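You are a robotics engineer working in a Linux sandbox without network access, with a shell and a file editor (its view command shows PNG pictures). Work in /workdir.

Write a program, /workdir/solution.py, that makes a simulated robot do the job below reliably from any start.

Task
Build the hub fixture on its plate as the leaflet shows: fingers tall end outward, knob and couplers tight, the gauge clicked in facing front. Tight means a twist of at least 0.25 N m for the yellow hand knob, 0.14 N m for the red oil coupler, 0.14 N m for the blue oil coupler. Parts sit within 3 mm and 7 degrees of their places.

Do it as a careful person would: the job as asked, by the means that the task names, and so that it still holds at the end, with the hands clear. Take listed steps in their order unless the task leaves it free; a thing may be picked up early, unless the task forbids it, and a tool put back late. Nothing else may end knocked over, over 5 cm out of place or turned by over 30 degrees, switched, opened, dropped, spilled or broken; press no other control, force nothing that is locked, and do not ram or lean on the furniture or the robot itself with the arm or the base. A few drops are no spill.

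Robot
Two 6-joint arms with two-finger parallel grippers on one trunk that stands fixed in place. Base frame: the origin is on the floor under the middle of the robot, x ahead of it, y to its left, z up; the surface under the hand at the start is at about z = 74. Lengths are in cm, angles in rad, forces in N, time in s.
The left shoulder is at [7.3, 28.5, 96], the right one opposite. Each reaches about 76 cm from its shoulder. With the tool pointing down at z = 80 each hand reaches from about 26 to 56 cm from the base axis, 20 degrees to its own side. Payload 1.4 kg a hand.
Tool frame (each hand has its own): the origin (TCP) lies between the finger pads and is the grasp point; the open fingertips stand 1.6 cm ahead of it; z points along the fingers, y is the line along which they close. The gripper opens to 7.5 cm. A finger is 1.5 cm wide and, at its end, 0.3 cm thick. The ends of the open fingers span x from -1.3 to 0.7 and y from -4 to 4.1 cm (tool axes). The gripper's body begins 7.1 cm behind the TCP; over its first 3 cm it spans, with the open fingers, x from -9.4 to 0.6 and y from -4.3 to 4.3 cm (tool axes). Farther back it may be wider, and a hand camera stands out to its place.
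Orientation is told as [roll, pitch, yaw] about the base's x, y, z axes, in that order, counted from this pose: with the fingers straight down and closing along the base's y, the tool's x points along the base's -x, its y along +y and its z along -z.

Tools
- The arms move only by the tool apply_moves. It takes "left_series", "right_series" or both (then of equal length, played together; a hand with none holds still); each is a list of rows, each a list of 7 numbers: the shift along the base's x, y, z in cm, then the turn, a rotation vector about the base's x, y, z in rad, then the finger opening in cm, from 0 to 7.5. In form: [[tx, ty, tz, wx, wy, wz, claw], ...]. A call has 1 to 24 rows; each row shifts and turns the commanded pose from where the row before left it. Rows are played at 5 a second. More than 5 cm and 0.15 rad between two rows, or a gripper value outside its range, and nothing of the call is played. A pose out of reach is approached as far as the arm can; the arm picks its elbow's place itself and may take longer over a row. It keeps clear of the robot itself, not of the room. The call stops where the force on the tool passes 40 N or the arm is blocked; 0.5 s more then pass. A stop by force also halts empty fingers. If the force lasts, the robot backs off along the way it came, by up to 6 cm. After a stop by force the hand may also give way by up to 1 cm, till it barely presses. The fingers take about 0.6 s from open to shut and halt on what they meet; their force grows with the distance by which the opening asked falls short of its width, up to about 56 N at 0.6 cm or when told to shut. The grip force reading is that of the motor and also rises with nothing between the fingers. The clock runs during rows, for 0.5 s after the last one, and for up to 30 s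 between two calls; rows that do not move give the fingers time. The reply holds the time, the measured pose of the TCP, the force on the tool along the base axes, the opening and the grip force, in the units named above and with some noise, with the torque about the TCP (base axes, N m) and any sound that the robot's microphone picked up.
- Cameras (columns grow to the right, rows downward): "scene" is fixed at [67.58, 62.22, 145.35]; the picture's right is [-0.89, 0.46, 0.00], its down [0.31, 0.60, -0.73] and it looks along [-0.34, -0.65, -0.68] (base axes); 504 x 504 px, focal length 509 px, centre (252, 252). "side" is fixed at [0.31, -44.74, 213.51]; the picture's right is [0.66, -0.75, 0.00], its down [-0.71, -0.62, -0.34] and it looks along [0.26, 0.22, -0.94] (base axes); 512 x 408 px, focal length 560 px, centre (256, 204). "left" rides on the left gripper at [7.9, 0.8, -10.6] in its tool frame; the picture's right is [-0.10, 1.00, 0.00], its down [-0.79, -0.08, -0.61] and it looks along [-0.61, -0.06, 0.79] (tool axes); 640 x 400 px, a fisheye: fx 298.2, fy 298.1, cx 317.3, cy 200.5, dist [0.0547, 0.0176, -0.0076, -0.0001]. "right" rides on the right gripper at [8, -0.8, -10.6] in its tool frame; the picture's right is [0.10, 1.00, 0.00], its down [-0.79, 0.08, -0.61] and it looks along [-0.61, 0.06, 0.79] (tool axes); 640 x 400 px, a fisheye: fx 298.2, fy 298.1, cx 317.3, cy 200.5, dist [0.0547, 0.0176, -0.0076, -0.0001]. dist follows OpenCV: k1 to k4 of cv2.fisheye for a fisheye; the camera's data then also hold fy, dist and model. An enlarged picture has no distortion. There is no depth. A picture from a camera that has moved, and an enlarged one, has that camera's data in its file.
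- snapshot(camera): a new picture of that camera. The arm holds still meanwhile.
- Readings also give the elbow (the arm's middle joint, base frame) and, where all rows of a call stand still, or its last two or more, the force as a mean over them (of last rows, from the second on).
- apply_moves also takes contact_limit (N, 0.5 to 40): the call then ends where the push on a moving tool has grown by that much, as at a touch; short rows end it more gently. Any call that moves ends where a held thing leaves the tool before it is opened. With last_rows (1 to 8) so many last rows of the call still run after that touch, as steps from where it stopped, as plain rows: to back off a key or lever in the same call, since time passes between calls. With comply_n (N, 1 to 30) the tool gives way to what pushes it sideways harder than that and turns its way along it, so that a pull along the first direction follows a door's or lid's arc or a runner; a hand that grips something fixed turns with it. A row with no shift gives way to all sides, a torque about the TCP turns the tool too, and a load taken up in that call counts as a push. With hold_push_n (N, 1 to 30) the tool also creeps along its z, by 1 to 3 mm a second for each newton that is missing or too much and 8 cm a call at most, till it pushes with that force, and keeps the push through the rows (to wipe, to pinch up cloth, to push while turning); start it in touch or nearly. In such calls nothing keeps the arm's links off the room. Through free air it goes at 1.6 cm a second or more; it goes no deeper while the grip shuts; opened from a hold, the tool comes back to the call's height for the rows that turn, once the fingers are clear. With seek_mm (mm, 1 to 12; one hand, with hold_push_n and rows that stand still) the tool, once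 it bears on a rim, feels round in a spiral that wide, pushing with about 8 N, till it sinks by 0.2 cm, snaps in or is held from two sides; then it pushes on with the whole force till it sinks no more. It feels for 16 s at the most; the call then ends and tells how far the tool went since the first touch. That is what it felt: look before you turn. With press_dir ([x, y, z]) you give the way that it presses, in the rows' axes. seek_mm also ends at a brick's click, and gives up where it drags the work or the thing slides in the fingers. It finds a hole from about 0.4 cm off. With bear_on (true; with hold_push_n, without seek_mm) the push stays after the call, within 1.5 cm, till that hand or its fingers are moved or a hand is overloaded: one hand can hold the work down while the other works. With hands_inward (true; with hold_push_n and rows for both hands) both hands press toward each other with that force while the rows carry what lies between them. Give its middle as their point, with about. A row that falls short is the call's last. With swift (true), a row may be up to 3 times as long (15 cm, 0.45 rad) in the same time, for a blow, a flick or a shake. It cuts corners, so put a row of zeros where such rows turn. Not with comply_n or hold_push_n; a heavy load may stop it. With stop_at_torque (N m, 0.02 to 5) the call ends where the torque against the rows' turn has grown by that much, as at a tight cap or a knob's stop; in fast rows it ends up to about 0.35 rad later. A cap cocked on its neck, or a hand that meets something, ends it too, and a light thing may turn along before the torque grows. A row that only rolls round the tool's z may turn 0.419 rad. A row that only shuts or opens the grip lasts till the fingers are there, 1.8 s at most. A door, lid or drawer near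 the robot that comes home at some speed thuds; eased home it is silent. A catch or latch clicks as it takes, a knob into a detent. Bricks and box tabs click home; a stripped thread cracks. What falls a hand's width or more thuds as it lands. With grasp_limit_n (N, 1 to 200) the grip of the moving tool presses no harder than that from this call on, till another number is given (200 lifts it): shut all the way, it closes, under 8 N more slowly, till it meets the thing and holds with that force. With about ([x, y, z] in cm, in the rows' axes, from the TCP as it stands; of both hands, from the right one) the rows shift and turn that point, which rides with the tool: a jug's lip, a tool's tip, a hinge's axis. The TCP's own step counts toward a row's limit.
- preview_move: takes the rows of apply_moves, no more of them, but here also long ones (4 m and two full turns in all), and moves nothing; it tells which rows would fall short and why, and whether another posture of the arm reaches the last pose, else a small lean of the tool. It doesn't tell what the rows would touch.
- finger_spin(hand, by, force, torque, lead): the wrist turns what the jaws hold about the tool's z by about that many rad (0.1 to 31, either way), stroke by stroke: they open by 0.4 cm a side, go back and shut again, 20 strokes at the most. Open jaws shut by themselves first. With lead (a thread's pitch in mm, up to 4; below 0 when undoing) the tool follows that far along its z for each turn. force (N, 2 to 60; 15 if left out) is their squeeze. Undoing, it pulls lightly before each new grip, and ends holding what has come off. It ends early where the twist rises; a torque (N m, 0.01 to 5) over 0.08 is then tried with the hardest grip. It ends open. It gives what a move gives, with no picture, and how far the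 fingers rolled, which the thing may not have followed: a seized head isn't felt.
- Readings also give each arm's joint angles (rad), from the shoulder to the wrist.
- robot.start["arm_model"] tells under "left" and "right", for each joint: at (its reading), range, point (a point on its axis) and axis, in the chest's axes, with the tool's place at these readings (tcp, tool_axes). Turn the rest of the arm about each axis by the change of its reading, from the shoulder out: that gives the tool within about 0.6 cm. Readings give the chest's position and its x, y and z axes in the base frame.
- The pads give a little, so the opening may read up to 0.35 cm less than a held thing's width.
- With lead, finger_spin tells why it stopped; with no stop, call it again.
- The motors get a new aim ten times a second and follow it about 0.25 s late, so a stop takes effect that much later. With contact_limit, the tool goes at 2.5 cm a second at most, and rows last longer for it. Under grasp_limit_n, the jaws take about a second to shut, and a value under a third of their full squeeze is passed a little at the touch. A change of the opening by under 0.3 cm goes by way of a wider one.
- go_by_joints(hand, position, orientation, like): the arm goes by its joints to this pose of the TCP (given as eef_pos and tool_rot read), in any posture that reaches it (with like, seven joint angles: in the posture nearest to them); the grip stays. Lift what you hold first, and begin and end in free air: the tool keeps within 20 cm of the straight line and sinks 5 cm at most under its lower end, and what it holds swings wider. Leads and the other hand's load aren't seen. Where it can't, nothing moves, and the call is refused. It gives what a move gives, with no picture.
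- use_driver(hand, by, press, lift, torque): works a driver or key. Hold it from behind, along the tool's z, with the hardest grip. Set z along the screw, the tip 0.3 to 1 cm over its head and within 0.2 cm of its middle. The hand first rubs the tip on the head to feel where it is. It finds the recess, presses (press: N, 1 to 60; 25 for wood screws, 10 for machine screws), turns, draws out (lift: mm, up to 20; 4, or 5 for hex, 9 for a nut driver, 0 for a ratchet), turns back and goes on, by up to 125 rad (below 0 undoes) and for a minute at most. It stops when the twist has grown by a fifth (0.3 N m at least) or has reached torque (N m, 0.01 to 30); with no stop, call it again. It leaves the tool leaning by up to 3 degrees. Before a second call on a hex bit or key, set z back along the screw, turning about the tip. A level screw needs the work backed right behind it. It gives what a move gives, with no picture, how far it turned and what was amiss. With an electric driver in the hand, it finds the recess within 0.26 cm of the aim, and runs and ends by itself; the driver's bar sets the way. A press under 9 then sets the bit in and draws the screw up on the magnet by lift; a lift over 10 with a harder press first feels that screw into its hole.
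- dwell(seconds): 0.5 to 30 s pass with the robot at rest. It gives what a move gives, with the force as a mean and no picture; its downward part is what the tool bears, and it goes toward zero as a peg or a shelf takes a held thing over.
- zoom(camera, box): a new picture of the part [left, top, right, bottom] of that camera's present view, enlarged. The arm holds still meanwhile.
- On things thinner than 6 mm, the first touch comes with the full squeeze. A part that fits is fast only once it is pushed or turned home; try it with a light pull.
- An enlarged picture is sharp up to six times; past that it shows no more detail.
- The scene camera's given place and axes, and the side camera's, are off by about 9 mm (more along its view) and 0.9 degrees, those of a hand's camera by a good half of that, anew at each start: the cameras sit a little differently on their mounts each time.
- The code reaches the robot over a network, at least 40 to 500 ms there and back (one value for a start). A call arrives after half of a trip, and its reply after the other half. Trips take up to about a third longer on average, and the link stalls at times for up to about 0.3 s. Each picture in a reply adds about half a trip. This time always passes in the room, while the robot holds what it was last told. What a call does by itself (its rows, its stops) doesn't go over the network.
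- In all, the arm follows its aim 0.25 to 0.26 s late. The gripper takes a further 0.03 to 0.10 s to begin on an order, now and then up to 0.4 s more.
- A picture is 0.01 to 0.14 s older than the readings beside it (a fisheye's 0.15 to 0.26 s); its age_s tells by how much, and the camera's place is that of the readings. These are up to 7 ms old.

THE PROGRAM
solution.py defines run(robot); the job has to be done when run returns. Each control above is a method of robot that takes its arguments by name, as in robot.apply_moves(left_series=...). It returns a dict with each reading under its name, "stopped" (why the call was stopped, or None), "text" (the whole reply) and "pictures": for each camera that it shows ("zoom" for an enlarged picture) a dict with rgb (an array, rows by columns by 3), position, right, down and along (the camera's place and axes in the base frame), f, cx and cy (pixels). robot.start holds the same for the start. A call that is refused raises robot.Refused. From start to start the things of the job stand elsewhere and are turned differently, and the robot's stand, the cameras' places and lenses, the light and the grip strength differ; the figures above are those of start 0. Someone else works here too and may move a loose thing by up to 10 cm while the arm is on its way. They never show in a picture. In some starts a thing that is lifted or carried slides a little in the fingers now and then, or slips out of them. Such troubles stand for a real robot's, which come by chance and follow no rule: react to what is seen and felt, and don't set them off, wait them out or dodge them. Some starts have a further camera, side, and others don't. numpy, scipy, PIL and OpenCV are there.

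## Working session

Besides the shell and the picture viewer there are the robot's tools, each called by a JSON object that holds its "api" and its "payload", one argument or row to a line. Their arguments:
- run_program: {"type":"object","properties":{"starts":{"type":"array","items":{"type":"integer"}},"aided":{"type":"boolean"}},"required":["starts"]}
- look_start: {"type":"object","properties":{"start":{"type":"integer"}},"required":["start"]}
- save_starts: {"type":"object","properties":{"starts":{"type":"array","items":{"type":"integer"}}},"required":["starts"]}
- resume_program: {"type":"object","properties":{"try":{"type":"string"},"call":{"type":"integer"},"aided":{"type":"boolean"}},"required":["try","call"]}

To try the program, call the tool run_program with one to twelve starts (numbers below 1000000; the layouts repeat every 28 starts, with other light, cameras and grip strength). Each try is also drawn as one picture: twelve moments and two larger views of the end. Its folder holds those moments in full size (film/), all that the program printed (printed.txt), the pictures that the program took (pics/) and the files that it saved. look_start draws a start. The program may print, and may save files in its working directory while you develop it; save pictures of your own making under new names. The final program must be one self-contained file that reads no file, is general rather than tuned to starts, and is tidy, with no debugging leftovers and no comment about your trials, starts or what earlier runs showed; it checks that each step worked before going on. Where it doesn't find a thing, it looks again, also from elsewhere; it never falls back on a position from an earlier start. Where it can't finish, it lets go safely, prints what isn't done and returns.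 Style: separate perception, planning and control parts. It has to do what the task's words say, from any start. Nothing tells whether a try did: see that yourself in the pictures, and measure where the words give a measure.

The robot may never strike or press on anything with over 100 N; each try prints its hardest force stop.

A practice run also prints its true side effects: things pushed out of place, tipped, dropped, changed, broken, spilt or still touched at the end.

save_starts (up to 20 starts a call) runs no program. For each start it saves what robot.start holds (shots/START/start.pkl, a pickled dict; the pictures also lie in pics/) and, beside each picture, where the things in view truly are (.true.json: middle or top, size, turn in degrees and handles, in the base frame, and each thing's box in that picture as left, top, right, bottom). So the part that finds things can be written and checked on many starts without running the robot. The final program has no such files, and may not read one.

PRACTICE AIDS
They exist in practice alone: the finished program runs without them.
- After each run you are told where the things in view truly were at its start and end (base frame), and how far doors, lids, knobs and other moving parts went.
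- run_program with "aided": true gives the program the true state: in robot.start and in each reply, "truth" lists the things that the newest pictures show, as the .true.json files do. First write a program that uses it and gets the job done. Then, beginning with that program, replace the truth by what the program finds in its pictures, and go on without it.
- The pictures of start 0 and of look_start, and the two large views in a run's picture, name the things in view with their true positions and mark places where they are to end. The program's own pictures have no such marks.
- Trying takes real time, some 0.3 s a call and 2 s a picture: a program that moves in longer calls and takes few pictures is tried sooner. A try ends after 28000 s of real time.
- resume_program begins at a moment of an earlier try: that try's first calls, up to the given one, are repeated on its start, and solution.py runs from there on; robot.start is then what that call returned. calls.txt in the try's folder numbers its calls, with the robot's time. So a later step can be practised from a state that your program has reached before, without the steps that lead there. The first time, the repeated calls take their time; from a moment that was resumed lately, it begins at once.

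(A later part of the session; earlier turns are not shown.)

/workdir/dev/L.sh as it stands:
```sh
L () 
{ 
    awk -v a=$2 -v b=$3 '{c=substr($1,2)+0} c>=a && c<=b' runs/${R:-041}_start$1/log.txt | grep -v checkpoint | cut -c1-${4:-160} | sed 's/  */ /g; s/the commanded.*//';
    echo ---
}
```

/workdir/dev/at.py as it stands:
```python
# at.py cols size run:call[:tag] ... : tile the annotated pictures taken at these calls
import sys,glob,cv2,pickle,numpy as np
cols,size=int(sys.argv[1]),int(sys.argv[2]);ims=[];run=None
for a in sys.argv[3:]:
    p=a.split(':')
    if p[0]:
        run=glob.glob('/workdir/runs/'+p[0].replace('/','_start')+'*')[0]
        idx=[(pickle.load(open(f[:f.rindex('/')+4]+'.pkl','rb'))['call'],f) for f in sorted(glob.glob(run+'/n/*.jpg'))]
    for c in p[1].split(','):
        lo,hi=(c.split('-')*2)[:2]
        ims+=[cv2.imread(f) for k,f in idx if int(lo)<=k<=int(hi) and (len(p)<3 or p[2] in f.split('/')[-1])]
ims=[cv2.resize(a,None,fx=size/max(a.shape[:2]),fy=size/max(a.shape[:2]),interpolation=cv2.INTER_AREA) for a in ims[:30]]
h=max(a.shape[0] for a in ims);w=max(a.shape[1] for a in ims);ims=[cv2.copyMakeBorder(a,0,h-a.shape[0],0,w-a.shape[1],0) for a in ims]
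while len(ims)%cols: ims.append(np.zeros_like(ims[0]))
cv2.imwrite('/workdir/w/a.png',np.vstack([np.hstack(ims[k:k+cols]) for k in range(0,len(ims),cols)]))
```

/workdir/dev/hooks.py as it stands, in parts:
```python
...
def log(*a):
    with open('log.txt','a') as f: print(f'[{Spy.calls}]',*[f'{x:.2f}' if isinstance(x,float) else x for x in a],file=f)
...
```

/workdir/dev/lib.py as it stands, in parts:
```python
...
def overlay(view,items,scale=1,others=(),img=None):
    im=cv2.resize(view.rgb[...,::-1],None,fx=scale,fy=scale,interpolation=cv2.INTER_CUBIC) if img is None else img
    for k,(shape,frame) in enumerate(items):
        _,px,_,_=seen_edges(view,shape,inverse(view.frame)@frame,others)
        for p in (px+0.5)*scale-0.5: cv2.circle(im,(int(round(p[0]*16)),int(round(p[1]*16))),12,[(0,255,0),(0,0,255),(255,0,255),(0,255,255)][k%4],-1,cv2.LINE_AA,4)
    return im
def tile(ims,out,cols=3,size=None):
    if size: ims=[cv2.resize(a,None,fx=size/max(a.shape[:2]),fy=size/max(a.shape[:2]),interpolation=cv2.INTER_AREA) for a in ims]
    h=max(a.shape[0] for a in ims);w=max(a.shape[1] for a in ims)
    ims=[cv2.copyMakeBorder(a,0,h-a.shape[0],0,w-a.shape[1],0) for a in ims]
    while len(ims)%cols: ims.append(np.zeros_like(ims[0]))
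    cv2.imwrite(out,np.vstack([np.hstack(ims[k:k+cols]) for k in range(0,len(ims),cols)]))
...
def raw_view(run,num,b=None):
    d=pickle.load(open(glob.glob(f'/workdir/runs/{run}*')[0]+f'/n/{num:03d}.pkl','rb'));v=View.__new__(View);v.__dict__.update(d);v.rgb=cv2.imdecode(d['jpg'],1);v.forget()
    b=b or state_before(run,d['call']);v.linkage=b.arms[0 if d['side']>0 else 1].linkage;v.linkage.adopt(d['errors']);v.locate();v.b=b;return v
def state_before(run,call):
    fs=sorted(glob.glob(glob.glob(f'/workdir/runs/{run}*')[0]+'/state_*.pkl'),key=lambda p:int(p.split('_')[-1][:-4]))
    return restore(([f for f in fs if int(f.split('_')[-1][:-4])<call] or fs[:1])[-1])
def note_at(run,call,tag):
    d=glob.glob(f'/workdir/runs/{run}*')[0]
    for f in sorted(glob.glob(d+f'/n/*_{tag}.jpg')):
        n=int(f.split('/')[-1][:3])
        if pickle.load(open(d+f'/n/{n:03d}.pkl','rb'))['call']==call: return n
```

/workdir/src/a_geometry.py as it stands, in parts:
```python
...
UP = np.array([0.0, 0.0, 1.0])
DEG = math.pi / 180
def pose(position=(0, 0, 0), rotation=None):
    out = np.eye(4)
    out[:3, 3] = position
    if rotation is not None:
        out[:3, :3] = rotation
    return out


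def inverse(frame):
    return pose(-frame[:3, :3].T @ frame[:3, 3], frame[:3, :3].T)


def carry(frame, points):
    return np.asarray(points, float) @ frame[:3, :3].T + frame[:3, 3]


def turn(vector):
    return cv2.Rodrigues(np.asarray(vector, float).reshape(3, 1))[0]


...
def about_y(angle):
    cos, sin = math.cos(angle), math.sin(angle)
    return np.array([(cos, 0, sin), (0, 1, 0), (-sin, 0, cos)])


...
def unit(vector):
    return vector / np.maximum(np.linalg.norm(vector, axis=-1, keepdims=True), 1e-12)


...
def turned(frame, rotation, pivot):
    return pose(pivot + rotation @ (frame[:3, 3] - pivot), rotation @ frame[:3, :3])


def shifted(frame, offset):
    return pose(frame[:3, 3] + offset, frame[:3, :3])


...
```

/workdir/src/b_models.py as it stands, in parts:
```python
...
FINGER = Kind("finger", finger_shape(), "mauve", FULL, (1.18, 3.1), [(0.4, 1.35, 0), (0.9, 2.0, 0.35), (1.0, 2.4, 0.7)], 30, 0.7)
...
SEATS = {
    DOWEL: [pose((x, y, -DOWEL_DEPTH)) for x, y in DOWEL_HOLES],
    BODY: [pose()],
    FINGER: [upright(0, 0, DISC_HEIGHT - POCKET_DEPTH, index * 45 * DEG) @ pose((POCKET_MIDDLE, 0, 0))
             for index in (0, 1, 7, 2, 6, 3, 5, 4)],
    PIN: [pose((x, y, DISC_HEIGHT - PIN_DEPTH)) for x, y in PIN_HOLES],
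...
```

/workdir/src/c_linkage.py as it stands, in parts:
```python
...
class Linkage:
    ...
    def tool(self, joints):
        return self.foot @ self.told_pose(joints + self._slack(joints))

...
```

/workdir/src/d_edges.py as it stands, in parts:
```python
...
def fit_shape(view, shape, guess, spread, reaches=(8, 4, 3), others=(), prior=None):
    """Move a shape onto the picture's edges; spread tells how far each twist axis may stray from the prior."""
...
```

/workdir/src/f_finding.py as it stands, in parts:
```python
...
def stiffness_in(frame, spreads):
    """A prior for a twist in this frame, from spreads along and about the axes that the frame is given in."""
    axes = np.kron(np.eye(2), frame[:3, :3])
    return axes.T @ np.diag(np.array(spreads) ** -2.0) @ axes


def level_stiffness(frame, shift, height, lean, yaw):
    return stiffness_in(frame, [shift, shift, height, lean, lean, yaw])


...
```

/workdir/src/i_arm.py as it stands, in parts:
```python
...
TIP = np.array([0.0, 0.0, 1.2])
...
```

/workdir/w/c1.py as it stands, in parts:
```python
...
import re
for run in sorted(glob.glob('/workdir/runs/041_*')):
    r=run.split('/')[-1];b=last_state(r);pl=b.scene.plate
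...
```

```bash
cd /workdir; source dev/L.sh; grep -h "seated finger" runs/041*/log.txt | awk '{print $4,$5}' | sort -k2 -n | awk '{printf "%s/%s ",$1,$2}'; echo; grep -E "seated|after|plan|!!" runs/041_start33/log.txt | cut -c1-150 | sed 's/  */ /g' | sed -n 10,60p; tail -3 runs/041_start33/printed.txt
```

```text
0.00/0 0.00/0 0.00/0 0.00/0 0.00/0 0.00/0 0.00/0 0.00/0 0.00/0 0.00/0 0.00/0 0.00/0 1.00/22 0.89/28 0.85/41 0.91/43 0.69/45 0.80/45 0.80/46 0.72/47 0.77/47 0.94/49 0.78/50 0.87/54 0.91/54 0.94/54 0.89/56 0.67/57 0.98/59 1.00/62 0.78/63 0.88/64 0.98/64 0.86/65 0.89/65 0.88/68 0.94/68 0.87/69 0.91/69 0.93/70 0.86/71 0.99/71 0.99/71 0.94/72 0.93/74 0.95/74 0.82/76 0.97/76 0.84/77 0.83/78 0.85/78 0.94/78 0.84/80 0.90/82 0.90/86 0.92/86 0.92/86 0.83/87 0.95/87 0.95/87 0.23/88 0.81/88 0.92/88 0.97/88 0.98/88 0.98/88 0.96/89 0.97/89 0.81/90 0.84/90 0.98/90 0.98/90 0.98/90 0.85/91 0.87/91 0.89/91 0.90/91 0.91/91 0.93/91 0.99/91 0.82/92 0.97/93 0.93/94 0.82/95 0.93/95 0.91/97 0.80/99 1.00/99 0.90/100 0.95/100 0.73/101 0.81/103 0.87/103 0.97/104 0.90/105 0.88/106 0.80/107 0.97/112 0.90/114 0.85/115 0.93/115 
[152] after [ 0.08 0.133 -0.189 0.003 -0.006 -0.006] [-2.1, 1.6, -4.0]
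[156] seated body 0.86 600 [-0.007 0.005 -0.091 0. 0.003 0.009]
[156] == plan finger 3.67 right 2.98 tilt 0.00 0 up 0.00 roll 0.00 relay [ 50.181 -26.351 74.004] 0.06
[171] == plan finger 3.32 left 2.98 tilt 35.00 0.35 up 0.00 roll 0.00 direct [39.405 -9.917 74. ] 0.00
[184] after [ 0.153 -0.085 0.022 0.004 -0.007 0.002] [-2.0, 2.3, 2.1]
[188] seated finger 0.00 0 [0. 0. 0. 0. 0. 0.]
[190] seated finger 0.23 88 [ 0.002 0.003 0.088 0.002 0. -0.001]
[192] seated finger 0.90 82 [-0.007 0.036 -0.008 -0.007 -0.003 -0.002]
[192] == plan finger 3.61 right 2.98 tilt 35.00 0.35 up 0.00 roll 0.00 direct [ 56.093 -29.493 73.999] 0.10
[207] after [ 1.205 -0.05 0.442 -0.003 -0.051 0.007] [0.3, 0.4, 1.4]
[211] seated finger 0.80 45 [-0. -0.002 -0.051 0.01 -0. 0.027]
[211] == plan finger 3.31 right 2.98 tilt 0.00 0 up 0.00 roll 0.00 relay [ 44.085 -22.517 73.998] 0.06
[226] == plan finger 3.06 left 2.98 tilt 35.00 0.35 up 0.00 roll 0.00 direct [39.391 -9.632 74. ] 0.00
[240] after [ 0.203 0.121 -0.066 0.003 -0.009 0.003] [-6.7, 3.1, 3.0]
[244] seated finger 0.89 28 [ 0. 0.006 0.006 -0.004 -0. 0.003]
[244] == plan finger 1.78 right 2.98 tilt 0.00 0 up 0.00 roll 0.00 relay [ 43.863 -27.67 73.977] 0.03
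[259] == plan finger 1.62 left 2.98 tilt 20.00 0 up 0.00 roll 0.00 direct [39.413 -9.907 74. ] 0.00
[286] after [-0.474 -0.802 0.464 -0.026 0.036 0.003] [1.9, 0.8, 4.3]
[294] after [-0.297 -0.74 0.469 -0.024 0.033 -0.002] [-0.1, 0.9, 1.2]
[295] !! the finger does not go in
[306] == plan finger 2.22 left 2.98 tilt 20.00 0.35 up 0.00 roll 0.00 direct [44.461 39.973 74. ] 0.00
[320] after [-0.562 -0.69 0.451 -0.024 0.038 0.002] [-4.4, 2.6, 3.2]
[328] after [-0.531 -0.67 0.509 -0.027 0.039 -0.002] [3.9, 0.2, 2.9]
[336] after [-0.707 -0.783 0.507 -0.028 0.041 0.001] [1.7, 1.0, 2.7]
[337] !! the finger does not go in
[348] == plan finger 2.27 left 2.98 tilt 20.00 0 up 0.00 roll 0.00 direct [44.296 39.914 74. ] 0.00
[374] after [-0.745 -0.744 0.435 -0.025 0.037 0. ] [-2.8, 2.1, 4.3]
[378] seated finger 0.78 63 [-0.016 -0.004 -0.277 -0.007 -0.008 -0.026]
[378] == plan finger 1.88 right 2.98 tilt 0.00 0 up 0.00 roll 0.00 relay [ 48.523 -31.806 73.99 ] 0.05
[393] == plan finger 1.51 right 2.98 tilt 32.00 0 up 0.00 roll 0.00 direct [ 43.507 -44.163 74. ] 0.00
[408] after [ 0.129 0.185 0.005 0.006 0.001 -0. ] [0.9, -0.2, 1.3]
[412] seated finger 0.92 86 [-0. 0.026 0.043 -0.001 -0.007 -0.005]
[412] == plan finger 1.08 right 2.98 tilt 8.00 0 up 0.00 roll 0.00 relay [ 53.27 -21.522 73.988] 0.16
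[427] == plan finger 0.62 left 2.98 tilt 24.00 0 up 0.00 roll 0.00 direct [39.407 -9.981 74. ] 0.00
[445] after [-0.047 -0.038 0.275 0.001 0.001 0.004] [-6.6, 2.6, 5.1]
[449] seated finger 0.97 112 [ 0.002 -0.004 0.182 -0.004 0.012 0.006]
[449] == plan finger 1.85 right 2.98 tilt 24.00 0 up 0.00 roll 0.00 relay [ 59.276 -26.011 73.977] 0.03
[465] == plan finger 1.00 right 2.98 tilt 24.00 0 up 0.00 roll 0.00 direct [ 46.034 -34.373 74. ] 0.00
[510] !! the finger does not go in
[521] == plan finger 1.11 right 2.98 tilt 16.00 0.35 up 0.00 roll 0.00 direct [ 46.563 -30.364 74. ] 0.00
[536] after [-0.013 -0.016 0.143 0.003 0.001 0.004] [-6.5, -4.7, 2.0]
[540] seated finger 0.85 115 [ 0.005 -0.004 0.143 -0.013 0.005 0.019]
[540] == plan finger 4.97 right 1.78 tilt 24.00 0.35 up 0.00 roll 0.00 relay [ 48.898 -16.437 73.997] 0.05
[544] !! the fingers do not get round the finger
[545] == plan finger 5.75 right 1.78 tilt 16.00 0.70 up 0.00 roll 0.00 relay [ 49.112 -16.644 73.996] 0.07
[551] !! the fingers do not get round the finger
[552] == plan finger 8.09 right 4.90 tilt 35.00 2.50 up 0.00 roll 0.00 relay [ 48.935 -16.588 73.984] 0.05
[566] == plan finger 1.16 right 2.98 tilt 24.00 0 up 0.00 roll 0.00 direct [ 46.55 -28.247 74. ] 0.00
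[614] !! the finger does not go in
[625] == plan finger 1.40 right 2.98 tilt 24.00 0.35 up 0.00 roll 0.00 direct [ 46.744 -30.07 74. ] 0.00
[637] after [-0.141 -0.037 -0.033 -0.004 0.005 -0.001] [0.5, 0.7, 4.4]
red coupler tightened to 0.47 N m
blue coupler tightened to 0.40 N m
the fixture is built
```

```bash
cd /workdir; source dev/L.sh; L 33 192 211; L 33 259 290;  python dev/at.py 4 400 041/33:203,211,271,378,474,477,578,641
```

```text
[192] base 0.51 537 [-0.08 0.106 0.025 0.001 -0. 0.001]
[192] seated finger 0.90 82 [-0.007 0.036 -0.008 -0.007 -0.003 -0.002]
[192] == plan finger 3.61 right 2.98 tilt 35.00 0.35 up 0.00 roll 0.00 direct [ 56.093 -29.493 73.999] 0.10
[195] other 0.6892886 0.7080072 0.12
[195] refind finger 0.6892886 [-0.11 0.309 -0.008 0.002 0.001 0.014]
[195] neighbour finger 0.75210625 [-0.232 0.221 -0.022]
[197] at grasp [ 0.029 0.004 -0.101] [ 0.024 -0.175 0.059]
[198] gripped finger 1.14 27.10
[200] held 0.78 112 [-0.008 -0.008 -0.071] [0.086 0.022 0.404] 1.14
[203] held 0.89 47 [-0.002 -0.003 -0.681] [ 0.028 -0.101 0.153] 1.13
[203] base 0.63 568 [-0.077 0.25 -0.072 -0. 0. 0.008]
[204] dab 1.00 [0. 0.] [ 0.352 0.137 -0.491] [-0.145 -0.5 0.012] [3.3, 3.5, -0.2]
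[207] after [ 1.205 -0.05 0.442 -0.003 -0.051 0.007] [0.3, 0.4, 1.4]
[211] base 0.62 335 [ 0.064 0.3 -0.057 -0.005 0.005 0.009]
[211] seated finger 0.80 45 [-0. -0.002 -0.051 0.01 -0. 0.027]
[211] == plan finger 3.31 right 2.98 tilt 0.00 0 up 0.00 roll 0.00 relay [ 44.085 -22.517 73.998] 0.06
---
[259] == plan finger 1.62 left 2.98 tilt 20.00 0 up 0.00 roll 0.00 direct [39.413 -9.907 74. ] 0.00
[262] refind finger 0.9283334 [-0.377 0.177 0.008 0. 0.001 -0.016]
[262] neighbour spring 0.97018635 [-0.693 0.137 -0.012]
[264] at grasp [-0.041 -0.096 -0.065] [-0.035 -0.029 -0.131]
[265] gripped finger 1.17 25.60
[267] held 1.00 72 [-0.013 0.022 -0.027] [-0.082 0.026 0.019] 1.17
[270] held 0.92 62 [-0.033 -0.033 0.035] [-0.142 0.494 0.082] 1.17
[270] base 0.21 716 [-0.147 -0.051 0.018 0. 0.003 -0.001]
[271] dab 1.00 [0. 0.] [ 0.008 -0.171 -0.37 ] [-0.197 0.401 -0.286] [-1.2, 0.5, 2.4]
[272] stir 1.00 [0. 0.] [ 0.117 -0.412 -0.315] [-0.611 0.984 -0.389] [2.8, -0.3, -1.4]
[273] dab 1.00 [-0. 0.] [-0.169 -0.078 -0.365] [ 0.132 0.165 -0.304] [1.1, -0.3, 2.3]
[274] stir 1.00 [-0. 0.] [ 0.065 -0.299 -0.333] [-0.17 0.976 -0.297] [3.1, -1.5, -0.2]
[275] dab 1.00 [ 0.006 -0.07 ] [-0.002 -0.082 -0.408] [ 0.253 0.178 -0.115] [-3.0, 1.7, 4.2]
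[276] stir 1.00 [ 0.006 -0.07 ] [ 0.024 -0.41 -0.349] [-0.152 0.737 -0.561] [2.8, -1.0, 0.7]
[277] dab 1.00 [0.06 0.079] [ 0.019 -0.084 -0.385] [ 0.13 0.171 -0.191] [1.4, 1.0, 2.5]
[278] stir 1.00 [0.06 0.079] [ 0.226 -0.131 -0.333] [-0.334 0.809 -0.629] [4.6, -0.5, 0.8]
[282] held 0.96 71 [-0.008 0.038 -0.174] [-0.053 0.755 0.043] 1.17
[282] base 0.35 768 [-0.293 -0.034 -0.107 0.001 0. 0.001]
[283] dab 1.00 [-0.119 -0.021] [-0.136 -0.052 -0.582] [-0.225 -0.116 -0.093] [0.4, 0.8, 2.0]
[286] after [-0.474 -0.802 0.464 -0.026 0.036 0.003] [1.9, 0.8, 4.3]
[290] held 0.97 71 [-0.001 0.005 -0.017] [-0.085 0.072 0.017] 1.17
[290] base 0.45 773 [-0.313 -0.068 -0.021 -0.001 -0.003 -0.006]
---
```

View /workdir/w/a.png

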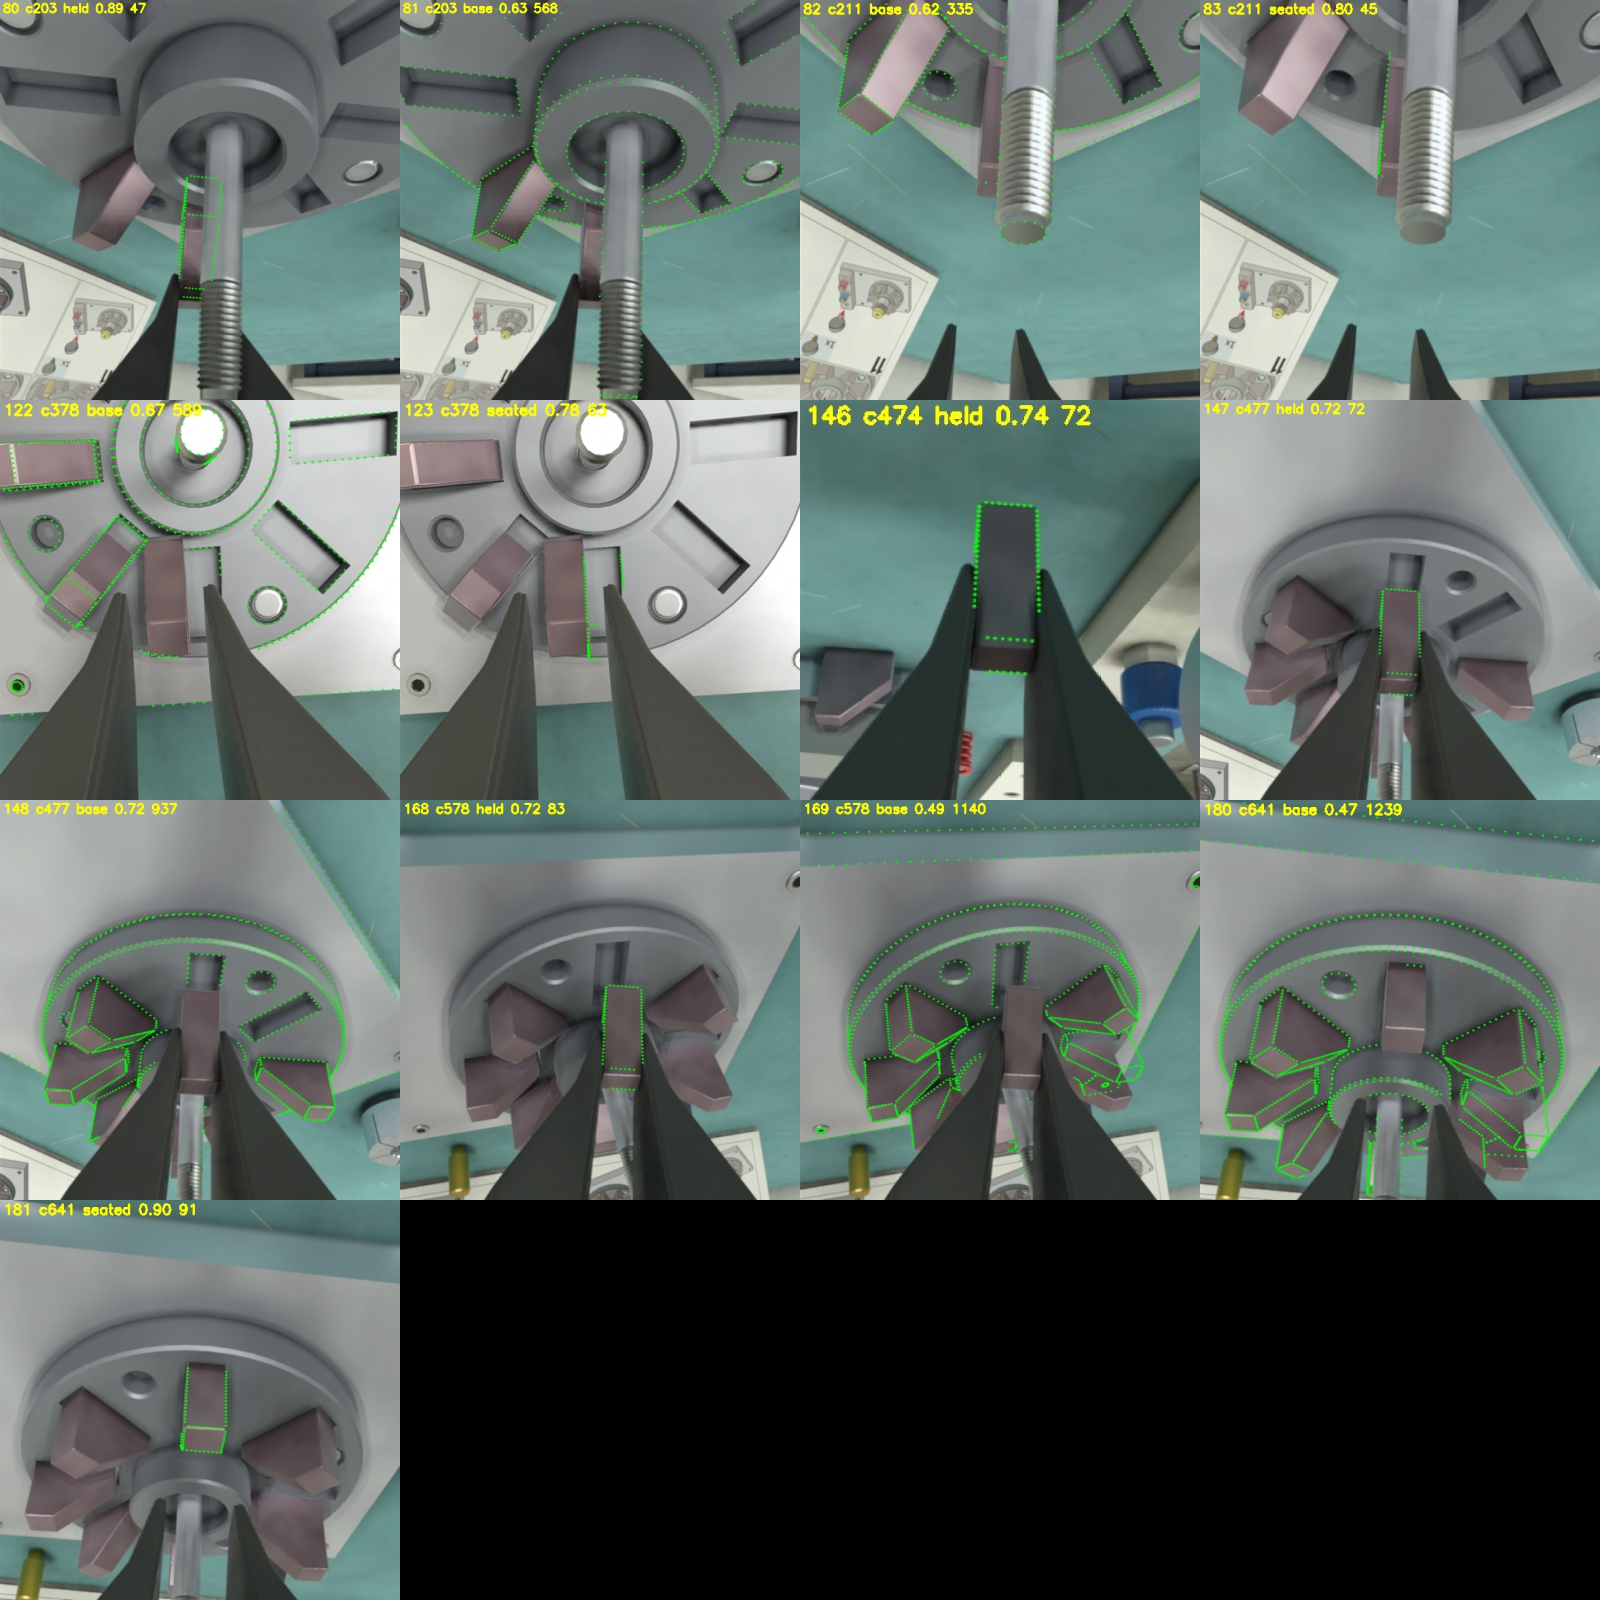

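```bash
cd /workdir; source dev/L.sh; L 33 465 482; L 33 566 584; cat w/held_test.py | head -40
```

```text
[465] == plan finger 1.00 right 2.98 tilt 24.00 0 up 0.00 roll 0.00 direct [ 46.034 -34.373 74. ] 0.00
[468] other 0.76408637 0.7908813 0.06
[468] refind finger 0.7908813 [ 0.035 -0.143 -0.001 -0.001 0. 0.099]
[470] at grasp [-0.01 -0.345 -0.175] [-0.002 -0.412 0.479]
[471] at grasp [ 0.103 -0.098 -0.017] [ 0.041 -0.405 -0.039]
[472] gripped finger 1.15 25.50
[474] held 0.74 72 [-0.017 0.4 0.208] [-0.145 -8.503 -0.056] 1.15
[477] held 0.72 72 [ 0.008 -0.021 -0.002] [-0.062 -0.104 -0.135] 1.15
[477] base 0.72 937 [-0.08 0.025 -0.249 0.002 -0.003 0.003]
[478] dab 1.00 [0. 0.] [ 0.305 -0.034 0.488] [ 0.004 0.394 -0.031] [1.3, -0.5, 6.1]
[479] stir 1.00 [0. 0.] [ 0.311 -0.175 0.493] [ 0.257 0.777 -0.437] [-3.8, -3.4, 2.3]
[480] dab 1.00 [-0. 0.] [0.236 0.024 0.481] [0.223 0.661 0.305] [3.0, 0.8, 8.0]
[481] stir 1.00 [-0. 0.] [ 0.328 -0.166 0.473] [ 0.217 1.005 -0.479] [0.2, 0.3, 4.0]
[482] dab 1.00 [ 0.006 -0.07 ] [ 0.207 -0.034 0.491] [0.119 0.611 0.108] [1.6, -0.7, 5.8]
---
[566] == plan finger 1.16 right 2.98 tilt 24.00 0 up 0.00 roll 0.00 direct [ 46.55 -28.247 74. ] 0.00
[568] refind finger 0.84985995 [ 0.249 0.437 -0.002 0. -0. 0.07 ]
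[570] at grasp [-0.217 -0.126 -0.023] [0.063 0.012 0.292]
[571] at grasp [-0.037 -0.031 0.031] [ 0.136 -0.289 0.09 ]
[572] gripped finger 1.14 24.70
[574] held 0.78 77 [0.001 0.382 0.179] [-0.222 -8.209 0.067] 1.14
[574] new leave 5.77 False
[578] held 0.72 83 [-0.024 0.051 -0.239] [0.14 1.037 0.119] 1.14
[578] base 0.49 1140 [-0.063 0.054 -0.175 0.003 -0.002 0.002]
[580] dab 1.00 [0. 0.] [-0.025 -0.042 -0.059] [-0.042 0.069 -0.236] [-0.9, -0.4, 4.6]
[581] stir 1.00 [0. 0.] [ 0.105 -0.158 -0.02 ] [-0.377 0.09 -0.376] [0.8, 0.5, 2.8]
[582] dab 1.00 [-0. 0.] [-0.01 -0.002 -0.071] [-0.306 -0.261 -0.037] [0.1, -1.4, 2.8]
[583] stir 1.00 [-0. 0.] [ 0.143 -0.166 -0.03 ] [-0.27 0.068 -0.353] [1.5, 1.6, 1.3]
[584] dab 1.00 [ 0.006 -0.07 ] [ 0.017 0.002 -0.152] [-0.287 -0.119 -0.114] [1.7, 0.1, 4.6]
---
exec(open('/workdir/dev/lib.py').read())
D=pickle.load(open('/workdir/w/held.pkl','rb'));K={k.name:k for k in SEATS}
def case(d):
    run,n,c,name,x=d;v=raw_view(run,n);tool=v.linkage.tool(v.joints);f=v.frames[0];h=inverse(tool)@f
    taken=pose(carry(inverse(tool),f[:3,3]-np.array(x[2:5])),turn(np.array(x[5:8])*DEG).T@h[:3,:3])
    return v,K[name],taken,tool
def shrink(v,point,scale):
    s=min(1,scale/v.scale_at(point));w,h=round(v.width*s),round(v.height*s);s=w/v.width
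    v.rgb=cv2.resize(v.rgb,(w,h),interpolation=cv2.INTER_AREA);v.width,v.height=w,h;v.focal=v.focal*s;v.centre=(v.centre+.5)*s-.5;v.forget()
if __name__=='__main__':
  for scale in (200,60,40):
    R=[]
    for d in D[::2] if len(sys.argv)<2 else D:
        v,k,taken,tool=case(d);shrink(v,carry(tool,TIP),scale)
        stiffness = stiffness_in(taken, [0.1, 0.06, 0.1, 0.006, 0.03, 0.01])
        stiffness[:3, :3] = level_stiffness(tool @ taken, 0.06, 0.12, 1, 1)[:3, :3]
        g=tool@taken;fit=fit_shape(v,k.shape,g,stiffness,reaches_for(v,g[:3,3],0.3))
        R.append((k.name,fit.support,turn_vector((inverse(tool)@fit.frame)[:3,:3]@taken[:3,:3].T)[1]/DEG,np.linalg.norm((fit.frame-g)[:3,3]),d[0][-2:],d[2]))
    print('scale',scale)
    for name in K:
        r=[x for x in R if x[0]==name]
        if r: print('  ',name,len(r),'support',np.percentile([x[1] for x in r],[0,10,50,90]),'swing',np.percentile([abs(x[2]) for x in r],[50,90,100]),'shift',np.percentile([x[3] for x in r],[50,90,100]),[(x[4],x[5]) for x in r if x[1]<0.6][:6])
```

```bash
cd /workdir/w; cat > p7.py <<'EOF'
exec(open('/workdir/dev/lib.py').read())
ims=[]
for run,c,x in (('041_start33',474,[-0.017,0.4,0.208,-0.145,-8.503,-0.056]),('041_start33',574,[0.001,0.382,0.179,-0.222,-8.209,0.067]),('041_start65',386,[0.012,0.038,0.058,-0.016,1.021,0.025])):
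    v=raw_view(run,note_at(run,c,'held'));tool=v.linkage.tool(v.joints);f=v.frames[0];h=inverse(tool)@f
    held=pose(carry(inverse(tool),f[:3,3]-np.array(x[:3])),turn(np.array(x[3:])*DEG).T@h[:3,:3])
    stiffness = stiffness_in(held, [0.1, 0.06, 0.1, 0.006, 0.025, 0.01])
    stiffness[:3, :3] = level_stiffness(tool @ held, 0.08, 0.12, 1, 1)[:3, :3]
    for swing in (0,-0.15):
        print(swing,[round(fit_shape(v,FINGER.shape,shifted(tool @ turned(held, about_y(swing), TIP), -slide * UP),stiffness).support,2) for slide in (0,.2,-.2,.4,-.4)])
    ims+=[overlay(v,[(FINGER.shape,tool@held)],2),overlay(v,[(FINGER.shape,f)],2)]
tile(ims,'a.png',2,600)
EOF
timeout 200 python p7.py
```

```text
0 [0.56, 0.39, 0.56, 0.32, 0.51]
-0.15 [0.75, 0.34, 0.73, 0.36, 0.63]
0 [0.51, 0.5, 0.54, 0.34, 0.55]
-0.15 [0.79, 0.48, 0.77, 0.5, 0.69]
0 [0.79, 0.45, 0.68, 0.48, 0.77]
-0.15 [0.68, 0.65, 0.84, 0.63, 0.84]
```

View /workdir/w/a.png

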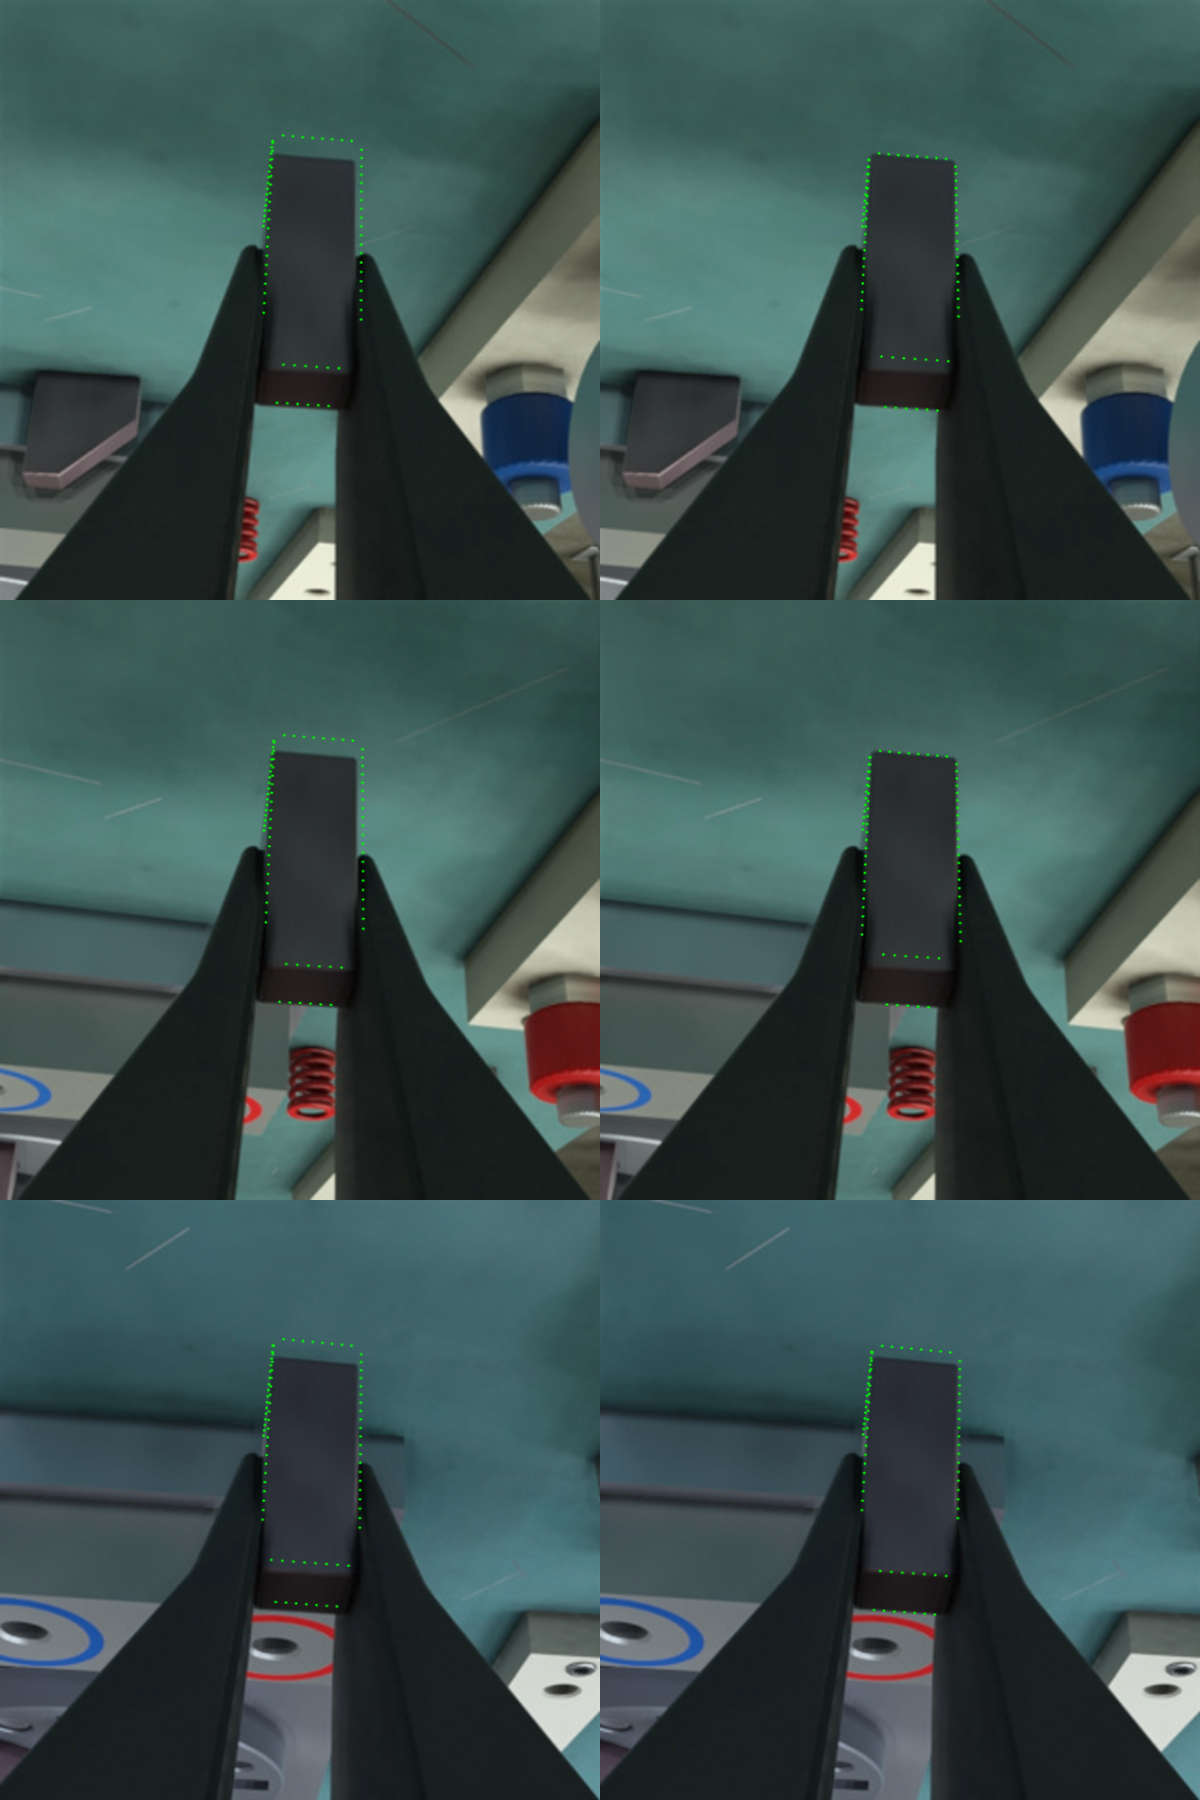

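```bash
cd /workdir/w; cat > p8.py <<'EOF'
exec(open('/workdir/dev/lib.py').read())
import re
K={k.name:k for k in SEATS};cases=[]
nums=lambda s:[float(x) for x in re.findall(r'-?\d+\.?\d*(?:e-?\d+)?',s)]
for d in sorted(glob.glob('/workdir/runs/041_*')):
    run=d.split('/')[-1];idx={}
    for f in sorted(glob.glob(d+'/n/*.jpg')):
        n=int(f.split('/')[-1][:3]);tag=f.split('/')[-1][4:-4]
        if tag in('held','refind'): idx[pickle.load(open(d+f'/n/{n:03d}.pkl','rb'))['call'],tag]=n
    cur=None
    for l in open(d+'/log.txt'):
        c=int(l[1:l.index(']')]);r=l[l.index(']')+2:]
        if r.startswith('== plan'):
            m=re.match(r'== plan (\D+) .* tilt ([\d.]+) .* (direct|relay).*\] (\S+)',r);cur=dict(run=run,kind=m[1],tilt=float(m[2]),direct=m[3]=='direct',lean=float(m[4]),held=[],dabs=[]);cases.append(cur)
        elif cur is None: pass
        elif r.startswith('refind'): cur['refind']=idx[c,'refind']
        elif r.startswith('held'): cur['held'].append((c,idx[c,'held'],nums(r)))
        elif r.startswith('after') and 'after' not in cur: cur['after']=nums(r);cur['nheld']=len(cur['held'])
        elif r.startswith('  dab'): cur['dabs'].append(nums(r))
cases=[c for c in cases if c['held'] and c['lean']<5]
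for c in cases:
    call,n,x=c['held'][0]
    v=raw_view(c['run'],n);tool=v.linkage.tool(v.joints);f=v.frames[0];h=inverse(tool)@f
    c['taken']=pose(carry(inverse(tool),f[:3,3]-np.array(x[2:5])),turn(np.array(x[5:8])*DEG).T@h[:3,:3]);c['first']=h
    d=pickle.load(open(f"/workdir/runs/{c['run']}/n/{c['refind']:03d}.pkl",'rb'))
    c['ray']=tool[:3,:3].T@unit(carry(d['frames'][0],K[c['kind']].middle)-d['frame'][:3,3])
    if 'after' in c:
        call,n,x=c['held'][c['nheld']-1];v=raw_view(c['run'],n,v.b);c['last']=inverse(v.linkage.tool(v.joints))@v.frames[0];c['lasttool']=v.linkage.tool(v.joints)
pickle.dump(cases,open('heldcases.pkl','wb'));print(len(cases),sum('after' in c for c in cases))
EOF
timeout 500 python p8.py
```

```text
276 183
```

```bash
cd /workdir/w; cat > p9.py <<'EOF'
exec(open('/workdir/dev/lib.py').read())
K={k.name:k for k in SEATS};cases=pickle.load(open('heldcases.pkl','rb'))
def fit2(view,kind,held,ray,along,others=()):
    tool, best, most = view.linkage.tool(view.joints), None, -np.inf
    stiffness = stiffness_in(held, [1, 1, 1, 0.006, 0.025, 0.01])
    r=held[:3,:3].T@ray;up=(tool@held)[2,:3]
    stiffness[:3, :3] = np.linalg.inv(0.06**2*np.eye(3)+0.1**2*np.outer(up,up)+along**2*np.outer(r,r))
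    for swing in (0, -0.15, 0.15, -0.3, 0.3):
        for slide,deep in [(0,0),(0,0.35),(0,-0.35),(0,0.7),(0,-0.7)]+[(s,0) for s in (0.2, -0.2, 0.4, -0.4, 0.65, 0.9)]:
            prior = shifted(tool @ turned(held, about_y(swing), TIP), -slide * UP)
            fit = fit_shape(view, kind.shape, shifted(prior,deep*tool[:3,:3]@ray), stiffness, others=others,prior=prior)
            worth = fit.support - 0.12 * abs(slide) - 0.15 * bool(swing)-0.05*abs(deep)
            if worth > most: best, most = fit, worth
        if most > 0.6: break
    return best
R=[];b={}
for c in cases:
    call,n,x=c['held'][0];kind=K[c['kind']]
    b=b if b and b[0]==c['run'] else (c['run'],state_before(c['run'],call))
    v=raw_view(c['run'],n,b[1]);tool=v.linkage.tool(v.joints)
    out=[]
    for along in (0.2,0.4):
        f=fit2(v,kind,c['taken'],c['ray'],along);h=inverse(tool)@f.frame
        ez=c['after'][2]+(c['lasttool']@h-c['lasttool']@c['last'])[2,3] if 'after' in c else np.nan
        out+=[f.support,(h-c['taken'])[:3,3]@c['ray'],ez]
    e0=c['after'][2]+(c['lasttool']@c['taken']-c['lasttool']@c['last'])[2,3] if 'after' in c else np.nan
    R.append((c['kind'],c['run'][-2:],call,c['tilt'],x[0],c.get('after',[0,0,np.nan])[2],e0,*out))
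pickle.dump(R,open('p9.pkl','wb'))
for k in K:
    r=np.array([x[3:] for x in R if x[0]==k])
    if len(r):
        a=r[~np.isnan(r[:,2])&(np.abs(r[:,2])<0.42)]
        print(k,len(r),'support old/new',r[:,[1,4,7]].mean(0),'deep mean',r[:,[5,8]].mean(0),'sd',r[:,[5,8]].std(0),'ez mean',a[:,[3,2,6,9]].mean(0) if len(a) else '','sd',a[:,[3,2,6,9]].std(0) if len(a) else '')
EOF
timeout 570 python p9.py
```

```text
dowel 24 support old/new [0.858 0.867 0.881] deep mean [0.06  0.071] sd [0.128 0.173] ez mean [ 0.007 -0.059 -0.075 -0.082] sd [0.137 0.102 0.11  0.111]
body 13 support old/new [0.715 0.746 0.747] deep mean [0.218 0.219] sd [0.214 0.215] ez mean [ 0.    -0.138 -0.099 -0.099] sd [0.156 0.061 0.144 0.144]
finger 148 support old/new [0.853 0.873 0.89 ] deep mean [0.073 0.109] sd [0.143 0.186] ez mean [ 0.032  0.054  0.01  -0.007] sd [0.161 0.167 0.156 0.158]
pin 25 support old/new [0.725 0.747 0.741] deep mean [0.117 0.164] sd [0.132 0.205] ez mean [ 0.003 -0.082 -0.082 -0.092] sd [0.179 0.145 0.124 0.127]
spring 9 support old/new [0.814 0.881 0.888] deep mean [0.204 0.239] sd [0.13  0.152] ez mean [ 0.05  -0.028 -0.099 -0.125] sd [0.096 0.091 0.07  0.084]
collet 10 support old/new [0.859 0.876 0.88 ] deep mean [0.109 0.115] sd [0.194 0.202] ez mean [-0.008 -0.075 -0.075 -0.077] sd [0.171 0.066 0.069 0.068]
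cone 9 support old/new [0.844 0.845 0.85 ] deep mean [0.044 0.048] sd [0.103 0.112] ez mean [ 0.123 -0.018  0.075  0.074] sd [0.188 0.101 0.204 0.205]
knob 11 support old/new [0.906 0.919 0.921] deep mean [0.046 0.053] sd [0.16  0.175] ez mean  sd 
red coupler 8 support old/new [0.773 0.764 0.764] deep mean [-0.    -0.012] sd [0.048 0.075] ez mean  sd 
blue coupler 8 support old/new [0.785 0.78  0.787] deep mean [-0.015  0.02 ] sd [0.114 0.089] ez mean  sd 
gauge 11 support old/new [0.855 0.863 0.864] deep mean [-0.039 -0.038] sd [0.126 0.13 ] ez mean [0.065 0.039 0.038 0.039] sd [0.102 0.079 0.079 0.078]
```

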